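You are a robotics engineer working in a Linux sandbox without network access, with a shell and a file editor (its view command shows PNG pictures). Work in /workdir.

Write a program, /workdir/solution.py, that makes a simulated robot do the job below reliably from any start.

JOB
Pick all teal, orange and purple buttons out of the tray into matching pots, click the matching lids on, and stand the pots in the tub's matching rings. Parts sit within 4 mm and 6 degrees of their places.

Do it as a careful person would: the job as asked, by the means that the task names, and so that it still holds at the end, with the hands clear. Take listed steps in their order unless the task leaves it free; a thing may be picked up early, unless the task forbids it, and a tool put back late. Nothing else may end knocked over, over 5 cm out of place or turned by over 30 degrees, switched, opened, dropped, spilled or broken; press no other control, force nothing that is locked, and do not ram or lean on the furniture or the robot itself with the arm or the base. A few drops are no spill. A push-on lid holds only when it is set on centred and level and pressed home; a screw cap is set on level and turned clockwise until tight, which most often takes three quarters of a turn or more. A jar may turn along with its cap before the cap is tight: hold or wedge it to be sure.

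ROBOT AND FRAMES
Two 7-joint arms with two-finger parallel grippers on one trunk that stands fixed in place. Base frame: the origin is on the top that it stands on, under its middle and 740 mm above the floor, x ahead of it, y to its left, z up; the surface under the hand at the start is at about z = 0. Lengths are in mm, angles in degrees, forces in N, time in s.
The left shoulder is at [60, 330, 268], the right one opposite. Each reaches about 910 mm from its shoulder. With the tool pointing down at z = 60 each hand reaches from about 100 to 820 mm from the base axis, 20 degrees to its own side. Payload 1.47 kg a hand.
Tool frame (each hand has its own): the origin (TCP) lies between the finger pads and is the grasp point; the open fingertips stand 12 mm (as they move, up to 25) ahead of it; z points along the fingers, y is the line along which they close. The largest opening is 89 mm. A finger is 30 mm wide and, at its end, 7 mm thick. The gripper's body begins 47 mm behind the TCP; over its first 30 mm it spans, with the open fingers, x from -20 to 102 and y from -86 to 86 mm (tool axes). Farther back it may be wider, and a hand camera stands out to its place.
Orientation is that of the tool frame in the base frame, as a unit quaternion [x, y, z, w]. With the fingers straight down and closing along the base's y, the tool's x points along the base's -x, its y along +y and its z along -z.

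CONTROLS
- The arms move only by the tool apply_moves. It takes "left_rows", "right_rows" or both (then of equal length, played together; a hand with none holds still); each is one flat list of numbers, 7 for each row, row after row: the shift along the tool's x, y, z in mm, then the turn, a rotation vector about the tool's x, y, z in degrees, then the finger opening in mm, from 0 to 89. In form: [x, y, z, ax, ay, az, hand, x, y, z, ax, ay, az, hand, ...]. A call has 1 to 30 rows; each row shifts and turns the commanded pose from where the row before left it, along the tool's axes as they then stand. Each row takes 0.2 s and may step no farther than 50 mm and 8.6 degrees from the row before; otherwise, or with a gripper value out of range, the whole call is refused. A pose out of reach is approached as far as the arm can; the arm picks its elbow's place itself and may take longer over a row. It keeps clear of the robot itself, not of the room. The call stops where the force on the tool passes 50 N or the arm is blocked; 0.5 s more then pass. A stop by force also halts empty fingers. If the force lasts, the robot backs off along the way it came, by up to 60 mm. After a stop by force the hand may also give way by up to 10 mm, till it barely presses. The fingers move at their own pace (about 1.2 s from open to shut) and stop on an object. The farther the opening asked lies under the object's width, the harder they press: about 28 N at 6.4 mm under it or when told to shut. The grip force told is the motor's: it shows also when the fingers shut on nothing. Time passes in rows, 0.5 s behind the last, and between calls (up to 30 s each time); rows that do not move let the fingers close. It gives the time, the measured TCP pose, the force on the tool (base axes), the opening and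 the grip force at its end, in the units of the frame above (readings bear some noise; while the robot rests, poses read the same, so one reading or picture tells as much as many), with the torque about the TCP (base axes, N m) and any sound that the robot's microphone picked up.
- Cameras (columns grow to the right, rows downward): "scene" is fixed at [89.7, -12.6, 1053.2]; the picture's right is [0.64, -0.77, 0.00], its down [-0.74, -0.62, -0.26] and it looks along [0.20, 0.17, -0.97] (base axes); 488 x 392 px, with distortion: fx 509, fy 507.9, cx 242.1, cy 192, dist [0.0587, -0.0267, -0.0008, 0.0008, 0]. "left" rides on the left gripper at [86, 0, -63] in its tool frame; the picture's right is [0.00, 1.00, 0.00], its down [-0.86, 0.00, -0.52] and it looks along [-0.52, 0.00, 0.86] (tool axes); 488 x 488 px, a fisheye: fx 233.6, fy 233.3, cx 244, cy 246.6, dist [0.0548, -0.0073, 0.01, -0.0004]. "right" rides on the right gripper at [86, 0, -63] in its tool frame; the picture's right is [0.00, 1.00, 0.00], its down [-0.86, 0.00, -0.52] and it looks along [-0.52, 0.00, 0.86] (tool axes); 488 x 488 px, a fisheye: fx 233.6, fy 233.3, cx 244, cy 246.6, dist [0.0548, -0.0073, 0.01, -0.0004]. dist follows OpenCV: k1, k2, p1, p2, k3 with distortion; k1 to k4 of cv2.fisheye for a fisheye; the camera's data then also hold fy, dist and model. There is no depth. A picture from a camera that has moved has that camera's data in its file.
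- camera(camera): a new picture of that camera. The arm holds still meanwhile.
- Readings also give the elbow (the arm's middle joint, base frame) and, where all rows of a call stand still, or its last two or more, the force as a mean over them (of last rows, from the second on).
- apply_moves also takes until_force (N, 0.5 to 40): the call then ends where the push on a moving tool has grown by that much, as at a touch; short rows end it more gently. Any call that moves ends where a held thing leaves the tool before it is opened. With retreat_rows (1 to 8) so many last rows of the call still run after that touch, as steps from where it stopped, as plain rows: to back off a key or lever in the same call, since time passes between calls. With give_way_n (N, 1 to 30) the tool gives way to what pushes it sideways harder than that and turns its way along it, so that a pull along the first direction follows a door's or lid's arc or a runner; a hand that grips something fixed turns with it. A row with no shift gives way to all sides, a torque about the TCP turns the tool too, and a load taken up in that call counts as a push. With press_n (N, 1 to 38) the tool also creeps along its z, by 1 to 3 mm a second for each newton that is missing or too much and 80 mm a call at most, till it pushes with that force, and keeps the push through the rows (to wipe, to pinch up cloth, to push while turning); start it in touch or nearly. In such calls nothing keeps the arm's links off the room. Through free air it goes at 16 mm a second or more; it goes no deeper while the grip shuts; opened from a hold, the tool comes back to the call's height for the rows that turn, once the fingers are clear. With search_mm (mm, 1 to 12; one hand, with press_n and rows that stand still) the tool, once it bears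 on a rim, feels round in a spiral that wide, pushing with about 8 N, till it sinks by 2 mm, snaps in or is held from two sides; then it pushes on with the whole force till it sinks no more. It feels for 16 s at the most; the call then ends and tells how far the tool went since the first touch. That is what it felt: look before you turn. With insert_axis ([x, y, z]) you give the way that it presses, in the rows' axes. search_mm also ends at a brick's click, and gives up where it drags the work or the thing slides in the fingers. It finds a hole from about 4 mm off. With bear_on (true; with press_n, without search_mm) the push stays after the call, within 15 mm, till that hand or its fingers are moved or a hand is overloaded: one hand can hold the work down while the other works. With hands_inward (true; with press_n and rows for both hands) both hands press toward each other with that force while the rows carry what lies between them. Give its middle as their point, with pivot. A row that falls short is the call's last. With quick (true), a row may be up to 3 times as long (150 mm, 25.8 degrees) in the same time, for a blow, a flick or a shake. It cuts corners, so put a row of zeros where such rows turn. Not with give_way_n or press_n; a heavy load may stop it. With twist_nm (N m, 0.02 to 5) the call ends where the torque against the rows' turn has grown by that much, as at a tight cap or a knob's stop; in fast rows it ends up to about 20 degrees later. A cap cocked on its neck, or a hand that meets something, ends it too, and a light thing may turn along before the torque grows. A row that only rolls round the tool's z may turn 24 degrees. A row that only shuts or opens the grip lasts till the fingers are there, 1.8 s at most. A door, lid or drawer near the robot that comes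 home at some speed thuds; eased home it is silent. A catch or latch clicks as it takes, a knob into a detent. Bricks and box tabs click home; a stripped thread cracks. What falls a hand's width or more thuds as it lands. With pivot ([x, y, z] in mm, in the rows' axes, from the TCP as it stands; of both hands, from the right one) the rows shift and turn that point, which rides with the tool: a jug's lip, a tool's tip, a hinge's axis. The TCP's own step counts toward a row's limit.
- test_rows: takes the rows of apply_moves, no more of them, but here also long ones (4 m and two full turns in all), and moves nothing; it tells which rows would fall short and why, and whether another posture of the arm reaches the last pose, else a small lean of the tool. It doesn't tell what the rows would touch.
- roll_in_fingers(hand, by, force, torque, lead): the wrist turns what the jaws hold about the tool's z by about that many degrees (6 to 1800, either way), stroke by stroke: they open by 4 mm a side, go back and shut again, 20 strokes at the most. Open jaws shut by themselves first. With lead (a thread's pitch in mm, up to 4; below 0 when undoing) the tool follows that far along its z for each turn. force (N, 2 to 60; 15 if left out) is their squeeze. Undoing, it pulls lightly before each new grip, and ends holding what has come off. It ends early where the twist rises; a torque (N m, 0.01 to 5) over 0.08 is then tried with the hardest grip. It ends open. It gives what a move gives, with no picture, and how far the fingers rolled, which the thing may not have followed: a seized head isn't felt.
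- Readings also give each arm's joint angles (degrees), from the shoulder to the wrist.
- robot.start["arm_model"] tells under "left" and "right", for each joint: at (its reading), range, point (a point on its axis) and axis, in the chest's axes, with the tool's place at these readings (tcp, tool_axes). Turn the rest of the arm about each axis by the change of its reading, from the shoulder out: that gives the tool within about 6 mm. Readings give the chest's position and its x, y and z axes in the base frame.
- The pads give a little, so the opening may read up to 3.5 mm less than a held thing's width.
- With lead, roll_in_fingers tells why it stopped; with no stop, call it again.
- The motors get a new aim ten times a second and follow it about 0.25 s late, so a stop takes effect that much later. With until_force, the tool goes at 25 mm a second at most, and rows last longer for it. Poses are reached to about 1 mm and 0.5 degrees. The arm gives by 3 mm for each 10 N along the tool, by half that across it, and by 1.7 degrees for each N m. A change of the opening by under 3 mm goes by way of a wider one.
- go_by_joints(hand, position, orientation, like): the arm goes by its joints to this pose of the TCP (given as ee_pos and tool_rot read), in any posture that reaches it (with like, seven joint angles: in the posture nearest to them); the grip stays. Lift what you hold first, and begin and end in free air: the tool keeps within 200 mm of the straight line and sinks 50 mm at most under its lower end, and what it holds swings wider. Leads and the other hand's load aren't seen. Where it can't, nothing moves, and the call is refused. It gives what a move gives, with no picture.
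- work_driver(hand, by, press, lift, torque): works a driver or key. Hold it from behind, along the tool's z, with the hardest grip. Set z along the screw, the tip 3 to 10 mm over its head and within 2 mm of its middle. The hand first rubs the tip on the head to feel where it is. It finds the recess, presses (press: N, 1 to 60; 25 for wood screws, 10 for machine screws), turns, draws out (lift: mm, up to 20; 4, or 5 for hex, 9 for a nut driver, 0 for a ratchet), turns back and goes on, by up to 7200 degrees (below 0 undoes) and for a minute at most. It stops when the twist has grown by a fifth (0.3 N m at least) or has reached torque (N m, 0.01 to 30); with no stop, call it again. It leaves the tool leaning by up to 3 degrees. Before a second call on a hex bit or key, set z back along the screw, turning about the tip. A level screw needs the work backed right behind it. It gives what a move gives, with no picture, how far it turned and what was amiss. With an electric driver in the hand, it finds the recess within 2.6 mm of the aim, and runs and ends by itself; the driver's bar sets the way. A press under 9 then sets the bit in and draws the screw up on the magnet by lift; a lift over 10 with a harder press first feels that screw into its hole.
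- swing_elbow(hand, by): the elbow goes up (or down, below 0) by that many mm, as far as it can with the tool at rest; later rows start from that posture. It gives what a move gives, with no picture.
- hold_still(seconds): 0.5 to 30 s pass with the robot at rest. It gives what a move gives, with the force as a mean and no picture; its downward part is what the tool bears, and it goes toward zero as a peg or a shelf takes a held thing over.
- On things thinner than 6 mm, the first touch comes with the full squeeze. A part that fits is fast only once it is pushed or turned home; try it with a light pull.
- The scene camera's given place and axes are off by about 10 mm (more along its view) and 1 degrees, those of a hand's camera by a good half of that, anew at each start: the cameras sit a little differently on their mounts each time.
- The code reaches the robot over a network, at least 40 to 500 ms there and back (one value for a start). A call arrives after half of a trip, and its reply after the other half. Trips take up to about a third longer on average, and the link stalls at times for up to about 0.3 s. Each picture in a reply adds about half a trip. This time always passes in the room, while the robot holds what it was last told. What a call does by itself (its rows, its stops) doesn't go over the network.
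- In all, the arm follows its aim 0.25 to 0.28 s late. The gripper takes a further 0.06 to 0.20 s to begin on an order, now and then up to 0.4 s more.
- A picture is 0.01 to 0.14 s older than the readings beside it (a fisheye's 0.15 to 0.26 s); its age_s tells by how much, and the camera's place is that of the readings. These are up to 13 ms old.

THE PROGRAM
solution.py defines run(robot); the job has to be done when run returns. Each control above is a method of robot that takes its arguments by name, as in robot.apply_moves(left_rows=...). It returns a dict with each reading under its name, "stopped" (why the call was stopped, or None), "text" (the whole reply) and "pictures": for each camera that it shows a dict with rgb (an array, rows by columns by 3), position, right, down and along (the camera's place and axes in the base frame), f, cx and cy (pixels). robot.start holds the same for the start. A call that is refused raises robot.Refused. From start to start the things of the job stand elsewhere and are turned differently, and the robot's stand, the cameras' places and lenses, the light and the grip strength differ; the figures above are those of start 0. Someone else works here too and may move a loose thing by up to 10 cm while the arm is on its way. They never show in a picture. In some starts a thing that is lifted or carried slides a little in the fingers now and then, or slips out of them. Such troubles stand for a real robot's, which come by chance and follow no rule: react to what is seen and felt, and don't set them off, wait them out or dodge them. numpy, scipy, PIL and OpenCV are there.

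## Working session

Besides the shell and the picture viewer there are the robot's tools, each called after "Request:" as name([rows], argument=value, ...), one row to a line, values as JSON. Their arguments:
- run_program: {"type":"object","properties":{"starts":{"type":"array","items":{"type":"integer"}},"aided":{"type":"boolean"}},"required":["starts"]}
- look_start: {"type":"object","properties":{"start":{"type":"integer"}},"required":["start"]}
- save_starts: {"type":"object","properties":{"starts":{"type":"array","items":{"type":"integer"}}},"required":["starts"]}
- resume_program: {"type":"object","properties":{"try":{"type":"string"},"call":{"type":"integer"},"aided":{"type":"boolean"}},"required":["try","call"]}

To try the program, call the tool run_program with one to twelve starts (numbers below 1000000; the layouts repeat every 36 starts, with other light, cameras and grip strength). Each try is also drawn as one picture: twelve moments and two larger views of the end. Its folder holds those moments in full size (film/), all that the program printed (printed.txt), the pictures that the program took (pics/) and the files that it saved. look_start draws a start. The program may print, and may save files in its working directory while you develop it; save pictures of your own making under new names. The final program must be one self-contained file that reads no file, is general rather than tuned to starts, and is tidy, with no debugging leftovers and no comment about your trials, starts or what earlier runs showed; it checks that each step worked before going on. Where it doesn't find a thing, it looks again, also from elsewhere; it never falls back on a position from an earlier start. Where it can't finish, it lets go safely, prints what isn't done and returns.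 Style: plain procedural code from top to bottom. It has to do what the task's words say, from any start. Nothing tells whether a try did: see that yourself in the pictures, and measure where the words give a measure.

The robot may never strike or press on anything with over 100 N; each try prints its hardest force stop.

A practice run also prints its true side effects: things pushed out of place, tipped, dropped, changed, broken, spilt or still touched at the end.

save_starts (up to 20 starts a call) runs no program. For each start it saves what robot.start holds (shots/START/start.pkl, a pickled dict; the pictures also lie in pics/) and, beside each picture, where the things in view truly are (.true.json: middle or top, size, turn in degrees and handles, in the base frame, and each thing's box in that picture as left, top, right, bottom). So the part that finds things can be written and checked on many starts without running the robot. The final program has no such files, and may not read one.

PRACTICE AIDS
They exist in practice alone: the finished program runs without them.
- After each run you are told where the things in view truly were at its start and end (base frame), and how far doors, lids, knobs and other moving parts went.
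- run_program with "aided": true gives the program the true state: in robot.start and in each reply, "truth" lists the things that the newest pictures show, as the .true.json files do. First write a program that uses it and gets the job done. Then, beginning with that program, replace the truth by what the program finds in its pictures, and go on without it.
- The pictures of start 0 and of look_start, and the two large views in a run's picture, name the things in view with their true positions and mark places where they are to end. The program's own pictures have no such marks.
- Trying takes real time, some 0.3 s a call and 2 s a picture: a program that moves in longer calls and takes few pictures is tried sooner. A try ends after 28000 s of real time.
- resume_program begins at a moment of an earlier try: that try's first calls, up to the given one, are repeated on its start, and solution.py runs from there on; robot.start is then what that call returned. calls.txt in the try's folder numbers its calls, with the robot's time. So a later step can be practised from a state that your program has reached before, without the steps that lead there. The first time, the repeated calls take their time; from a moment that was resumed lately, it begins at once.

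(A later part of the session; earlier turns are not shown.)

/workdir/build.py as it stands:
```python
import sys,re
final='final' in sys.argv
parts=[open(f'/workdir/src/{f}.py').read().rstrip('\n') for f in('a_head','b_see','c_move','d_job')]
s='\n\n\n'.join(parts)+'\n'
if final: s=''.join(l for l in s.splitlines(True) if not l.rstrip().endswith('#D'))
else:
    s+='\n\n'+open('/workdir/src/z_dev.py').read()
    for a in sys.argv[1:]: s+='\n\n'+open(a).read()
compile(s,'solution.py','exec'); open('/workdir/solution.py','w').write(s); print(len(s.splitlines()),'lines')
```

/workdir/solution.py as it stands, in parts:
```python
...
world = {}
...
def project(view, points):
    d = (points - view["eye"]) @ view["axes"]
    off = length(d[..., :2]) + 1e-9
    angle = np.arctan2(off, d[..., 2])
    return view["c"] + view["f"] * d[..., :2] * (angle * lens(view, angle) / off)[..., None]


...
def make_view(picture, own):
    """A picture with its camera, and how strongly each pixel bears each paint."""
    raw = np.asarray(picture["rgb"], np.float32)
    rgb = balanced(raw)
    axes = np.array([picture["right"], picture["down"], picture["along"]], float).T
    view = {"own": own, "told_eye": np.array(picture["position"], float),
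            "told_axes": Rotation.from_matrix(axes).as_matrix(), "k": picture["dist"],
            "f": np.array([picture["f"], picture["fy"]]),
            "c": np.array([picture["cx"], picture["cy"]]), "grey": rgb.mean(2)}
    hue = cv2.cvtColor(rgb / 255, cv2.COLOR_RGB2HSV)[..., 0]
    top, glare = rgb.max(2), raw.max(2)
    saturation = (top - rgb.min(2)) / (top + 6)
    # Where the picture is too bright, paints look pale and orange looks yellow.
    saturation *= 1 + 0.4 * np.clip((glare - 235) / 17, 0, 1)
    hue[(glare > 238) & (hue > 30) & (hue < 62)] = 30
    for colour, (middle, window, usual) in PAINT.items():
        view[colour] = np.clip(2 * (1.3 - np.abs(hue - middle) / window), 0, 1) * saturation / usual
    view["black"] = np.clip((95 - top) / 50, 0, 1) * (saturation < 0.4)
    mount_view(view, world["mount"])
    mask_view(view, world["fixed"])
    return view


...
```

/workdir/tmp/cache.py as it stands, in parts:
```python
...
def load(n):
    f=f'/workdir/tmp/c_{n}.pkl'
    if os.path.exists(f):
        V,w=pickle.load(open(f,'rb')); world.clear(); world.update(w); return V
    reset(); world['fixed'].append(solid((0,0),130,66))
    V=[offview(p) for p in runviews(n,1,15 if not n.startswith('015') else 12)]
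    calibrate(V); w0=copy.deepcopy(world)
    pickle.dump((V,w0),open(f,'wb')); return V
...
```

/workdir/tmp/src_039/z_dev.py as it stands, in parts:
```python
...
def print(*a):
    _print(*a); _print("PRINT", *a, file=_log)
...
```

View /workdir/tmp/pots_042.png

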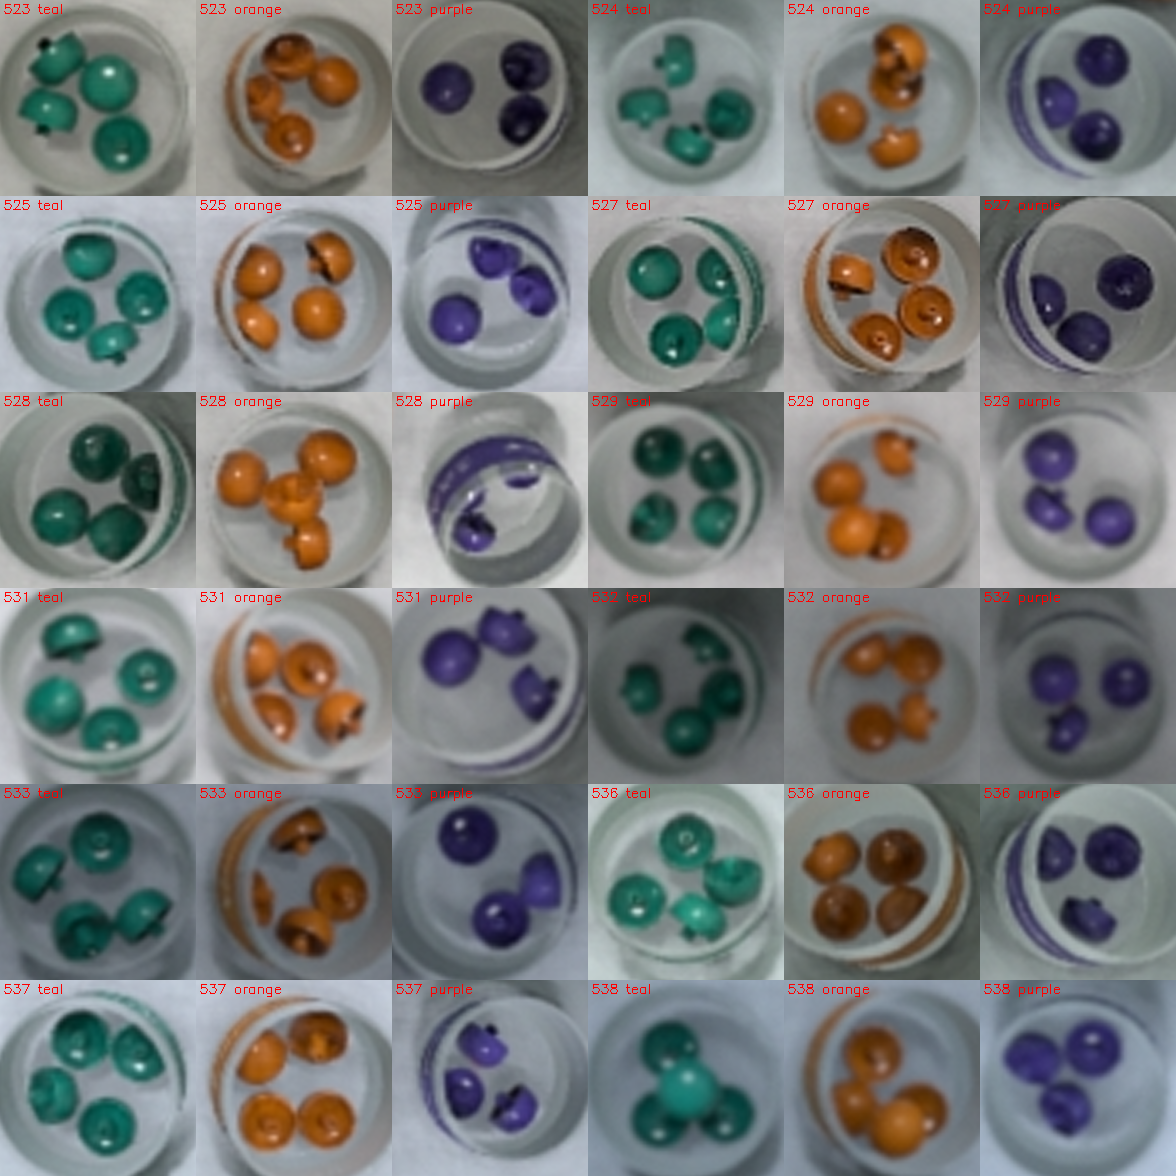

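View /workdir/tmp/pots_041.png

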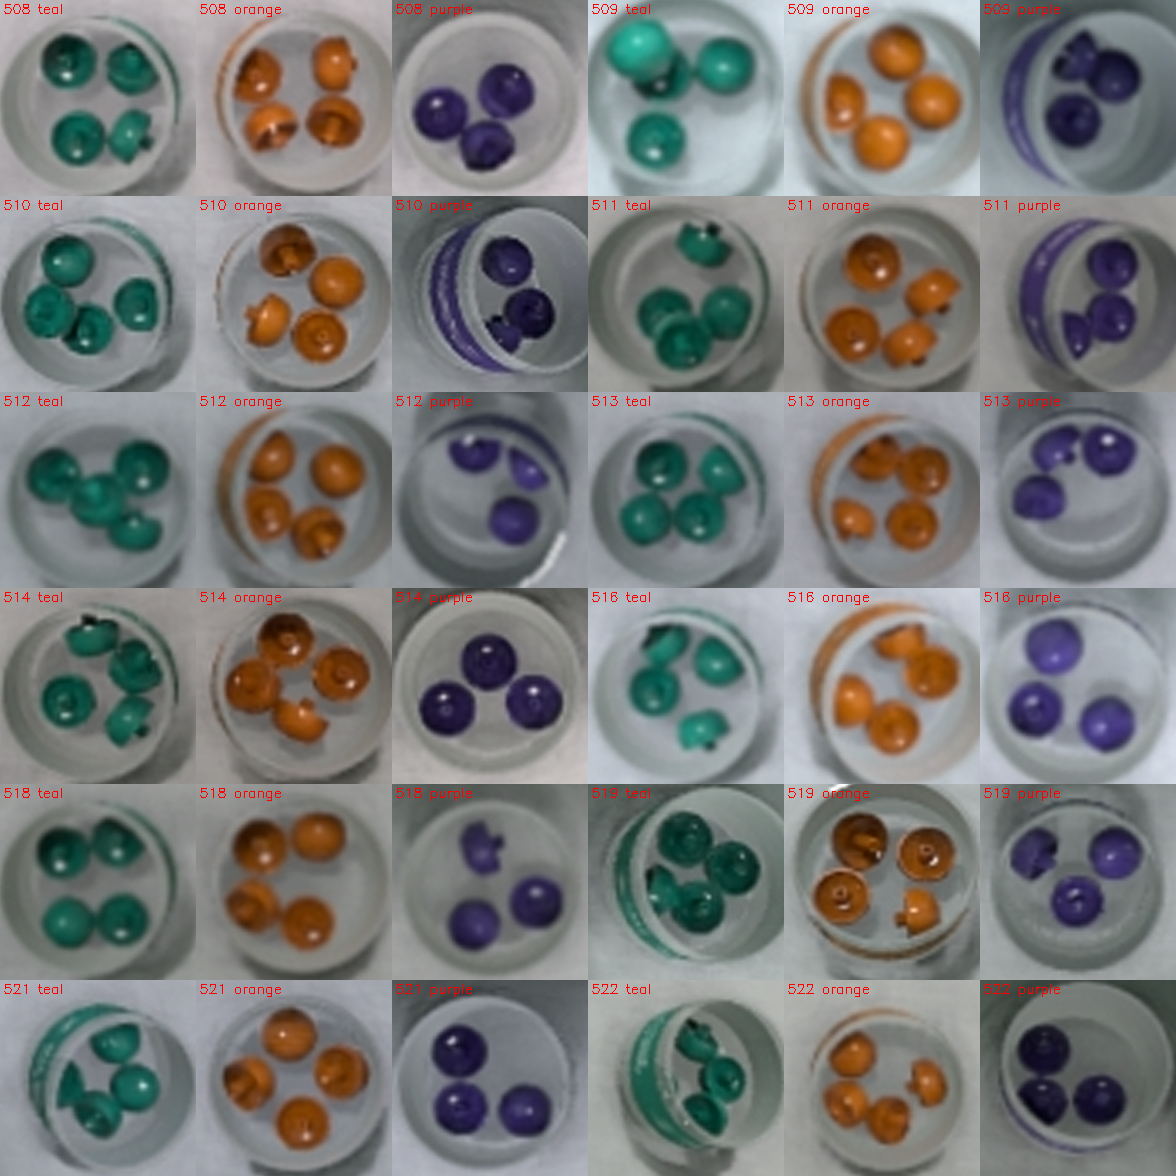

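View /workdir/tmp/pots_040.png

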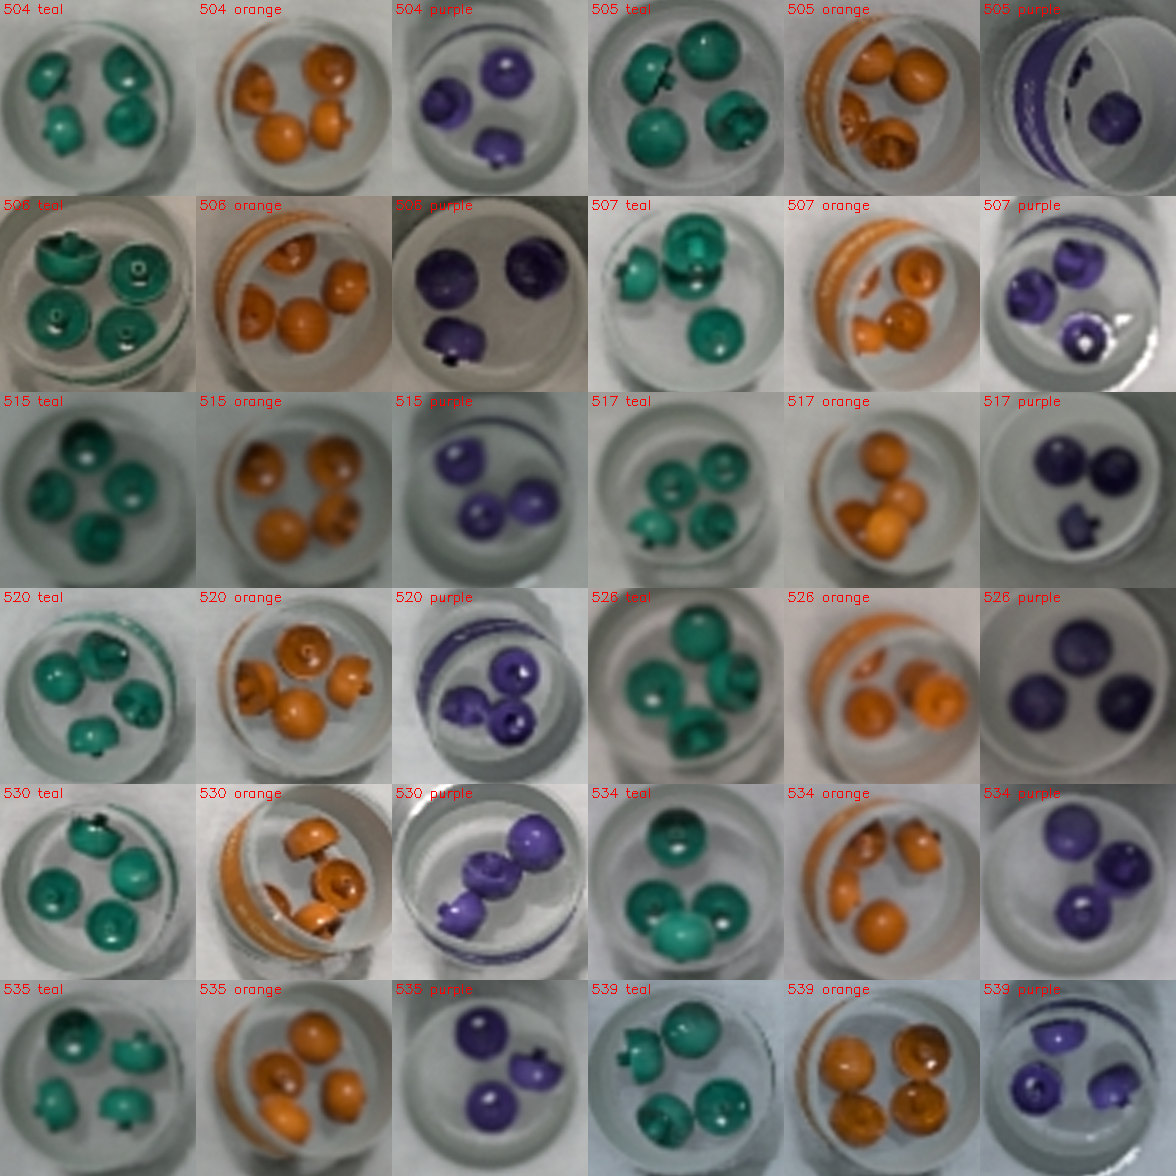

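```bash
cd /workdir && cat runs/04[012]_start*/printed.txt | sed -E 's/teal|orange|purple/X/' | sort | uniq -c; echo "tries with a re-look: $(grep -l Looking runs/04[012]_start*/printed.txt | wc -l)"; python3 - <<'EOF'
import glob,json,cv2,numpy as np,importlib.util
sp=importlib.util.spec_from_file_location('s','/workdir/solution.py'); S=importlib.util.module_from_spec(sp); sp.loader.exec_module(S)
S.world.update(mount=np.zeros(6),casts=[],fixed=[])
def pics(s):
    F=sorted(glob.glob(f'runs/041_start{s}/pics/*_left.png'),key=lambda f:int(f.split('/')[-1].split('_')[0]))
    return [(f,json.load(open(f[:-3]+'json'))) for f in F]
P=pics(522); near=[(f,j) for f,j in P if 174<j['position'][2]<190 and np.hypot(j['position'][0]-568,j['position'][1]-514)<130]
print([f[-12:] for f,_ in near]); top=[]
for f,j in near[:4]:
    im=cv2.imread(f); j['rgb']=im[...,::-1]; c=S.project(S.make_view(j,[]),np.array([568,514,10.]))
    t=cv2.warpAffine(im,np.array([[2,0,150-2*c[0]],[0,2,150-2*c[1]]]),(300,300),flags=cv2.INTER_CUBIC); cv2.putText(t,'522 '+f[-12:-9],(3,15),0,0.5,(0,0,255),1); top.append(t)
P=pics(512); z=[j['position'][2] for _,j in P]; starts=[i for i in range(2,len(z)) if z[i]>196 and z[i-1]<=196]
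print('512 surveys begin at',[P[i][0][-12:-9] for i in starts],[round(z[i]) for i in starts]); low=[]
for i in starts[:2]:
    for k in (i-2,i-1):
        t=cv2.resize(cv2.imread(P[k][0]),(300,300)); cv2.putText(t,'512 '+P[k][0][-12:-9],(3,15),0,0.5,(0,0,255),1); low.append(t)
while len(top)<4: top.append(low[0]*0)
cv2.imwrite('tmp/m3.png',np.vstack([np.hstack(top),np.hstack(low)]))
EOF
cp solution.py tmp/final_042.py; python3 build.py final; cmp solution.py tmp/final_042.py && echo "solution.py is the final build that was tried"
```

```text
     36 Done.
      4 Looking again: the X button is not where it was
      5 Looking again: the X lid sits askew in the fingers
      1 Looking again: the X pot is not where it was
      2 Looking again: the fingers met something on their way to the X button
      1 Looking again: the fingers met something on their way to the X lid
      6 Looking again: the fingers missed the X button
      1 Looking again: the load slipped from the fingers
      1 Looking again: there is no free way for the hand with the X button
tries with a re-look: 17
['084_left.png', '101_left.png', '261_left.png', '276_left.png', '291_left.png', '324_left.png', '505_left.png', '521_left.png']
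512 surveys begin at ['130', '333', '501'] [283, 260, 305]
1398 lines
solution.py is the final build that was tried
```

View /workdir/runs/042_start538/film.png

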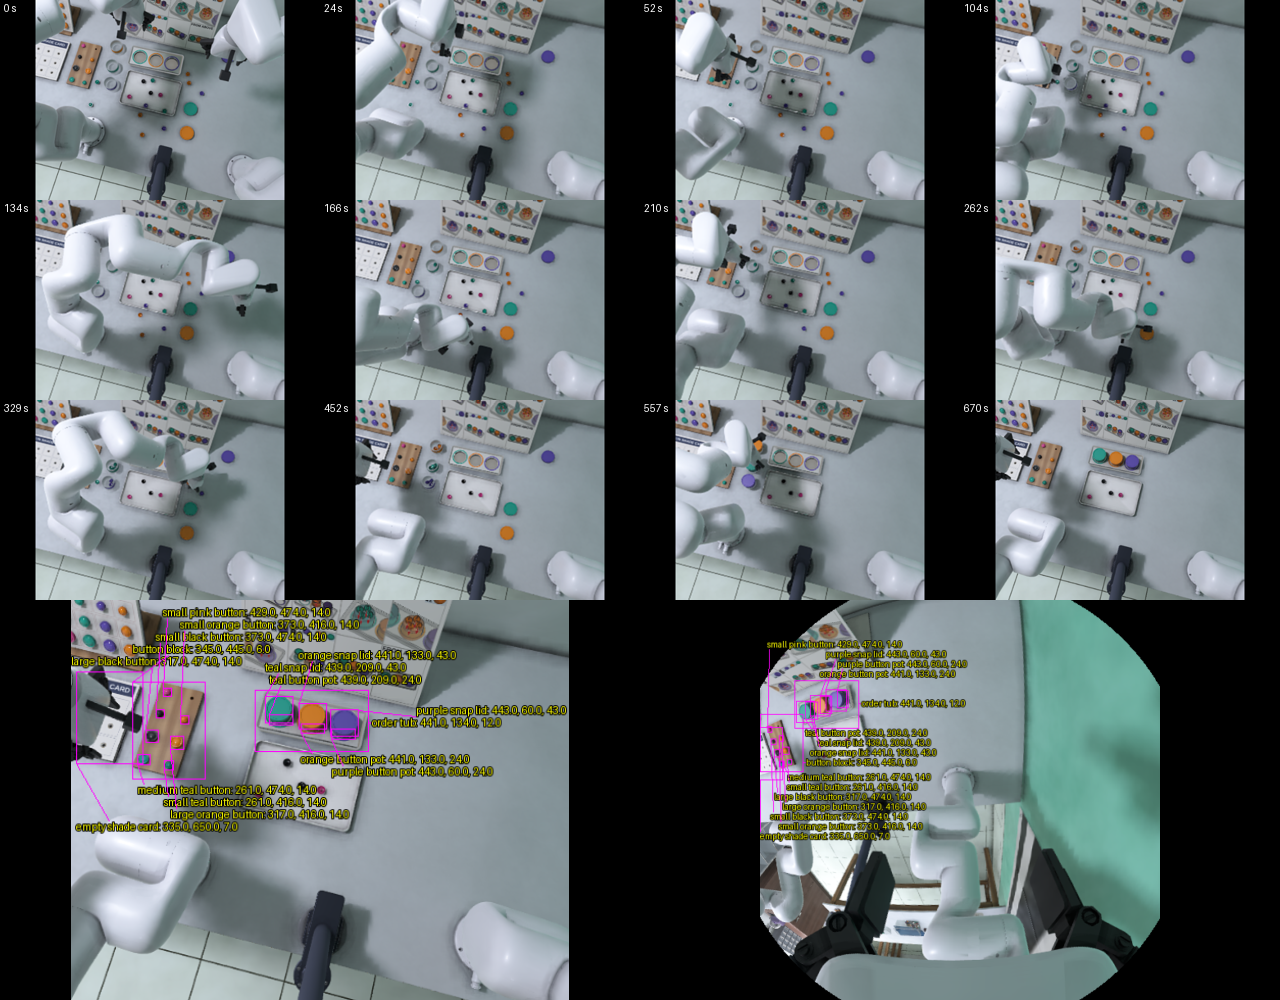

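```bash
cd /workdir && python3 - <<'EOF'
import cv2,numpy as np
R=[]
for s,ns in ((522,('276','291','324','261')),):
    for n in ns:
        t=cv2.resize(cv2.imread(f'runs/041_start{s}/pics/{n}_left.png')[120:420,94:394],(300,300)); cv2.putText(t,f'{s} {n}',(3,15),0,0.5,(0,0,255),1); R.append(t)
m=cv2.imread('tmp/m3.png'); cv2.imwrite('tmp/m3.png',np.vstack([m[:300],np.hstack(R),m[300:]]))
EOF
```

```text
(no output)
```

View /workdir/tmp/m3.png

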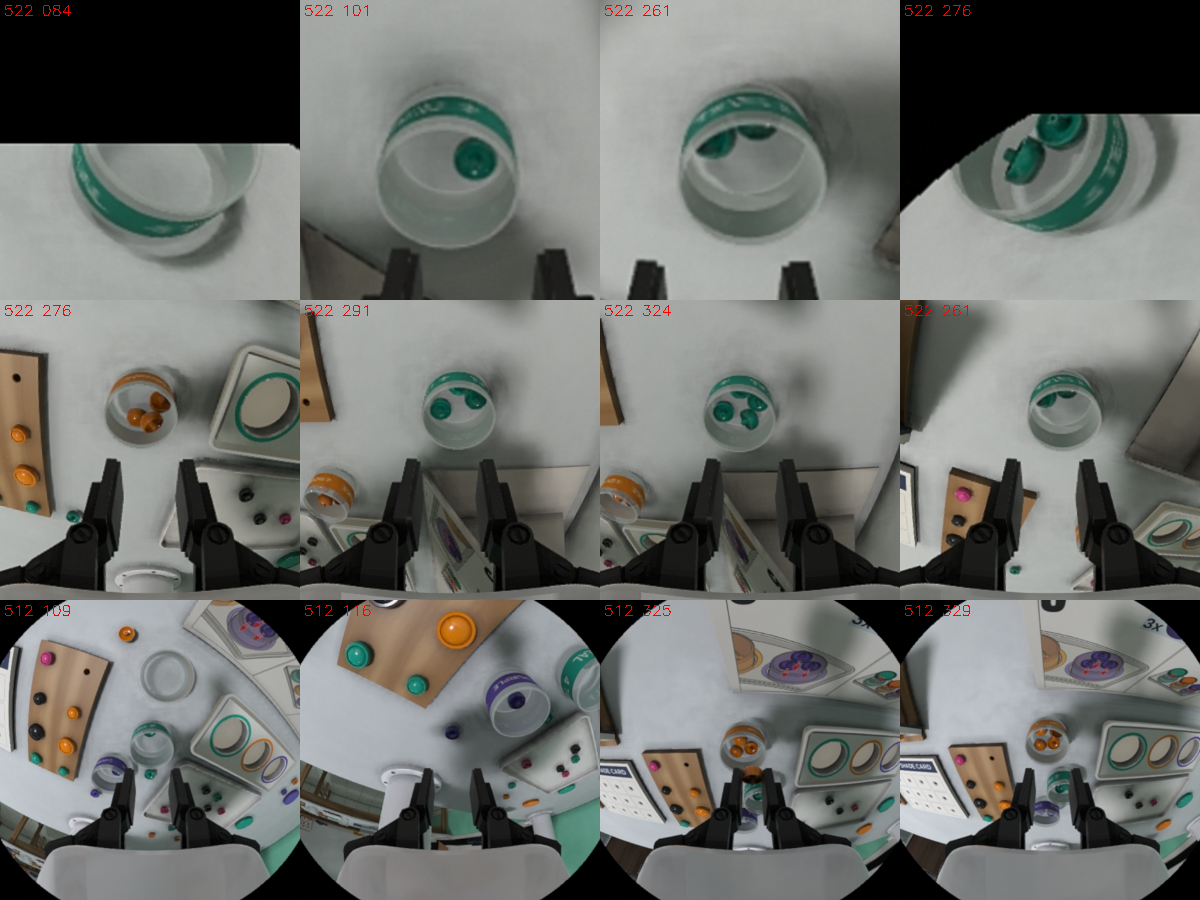

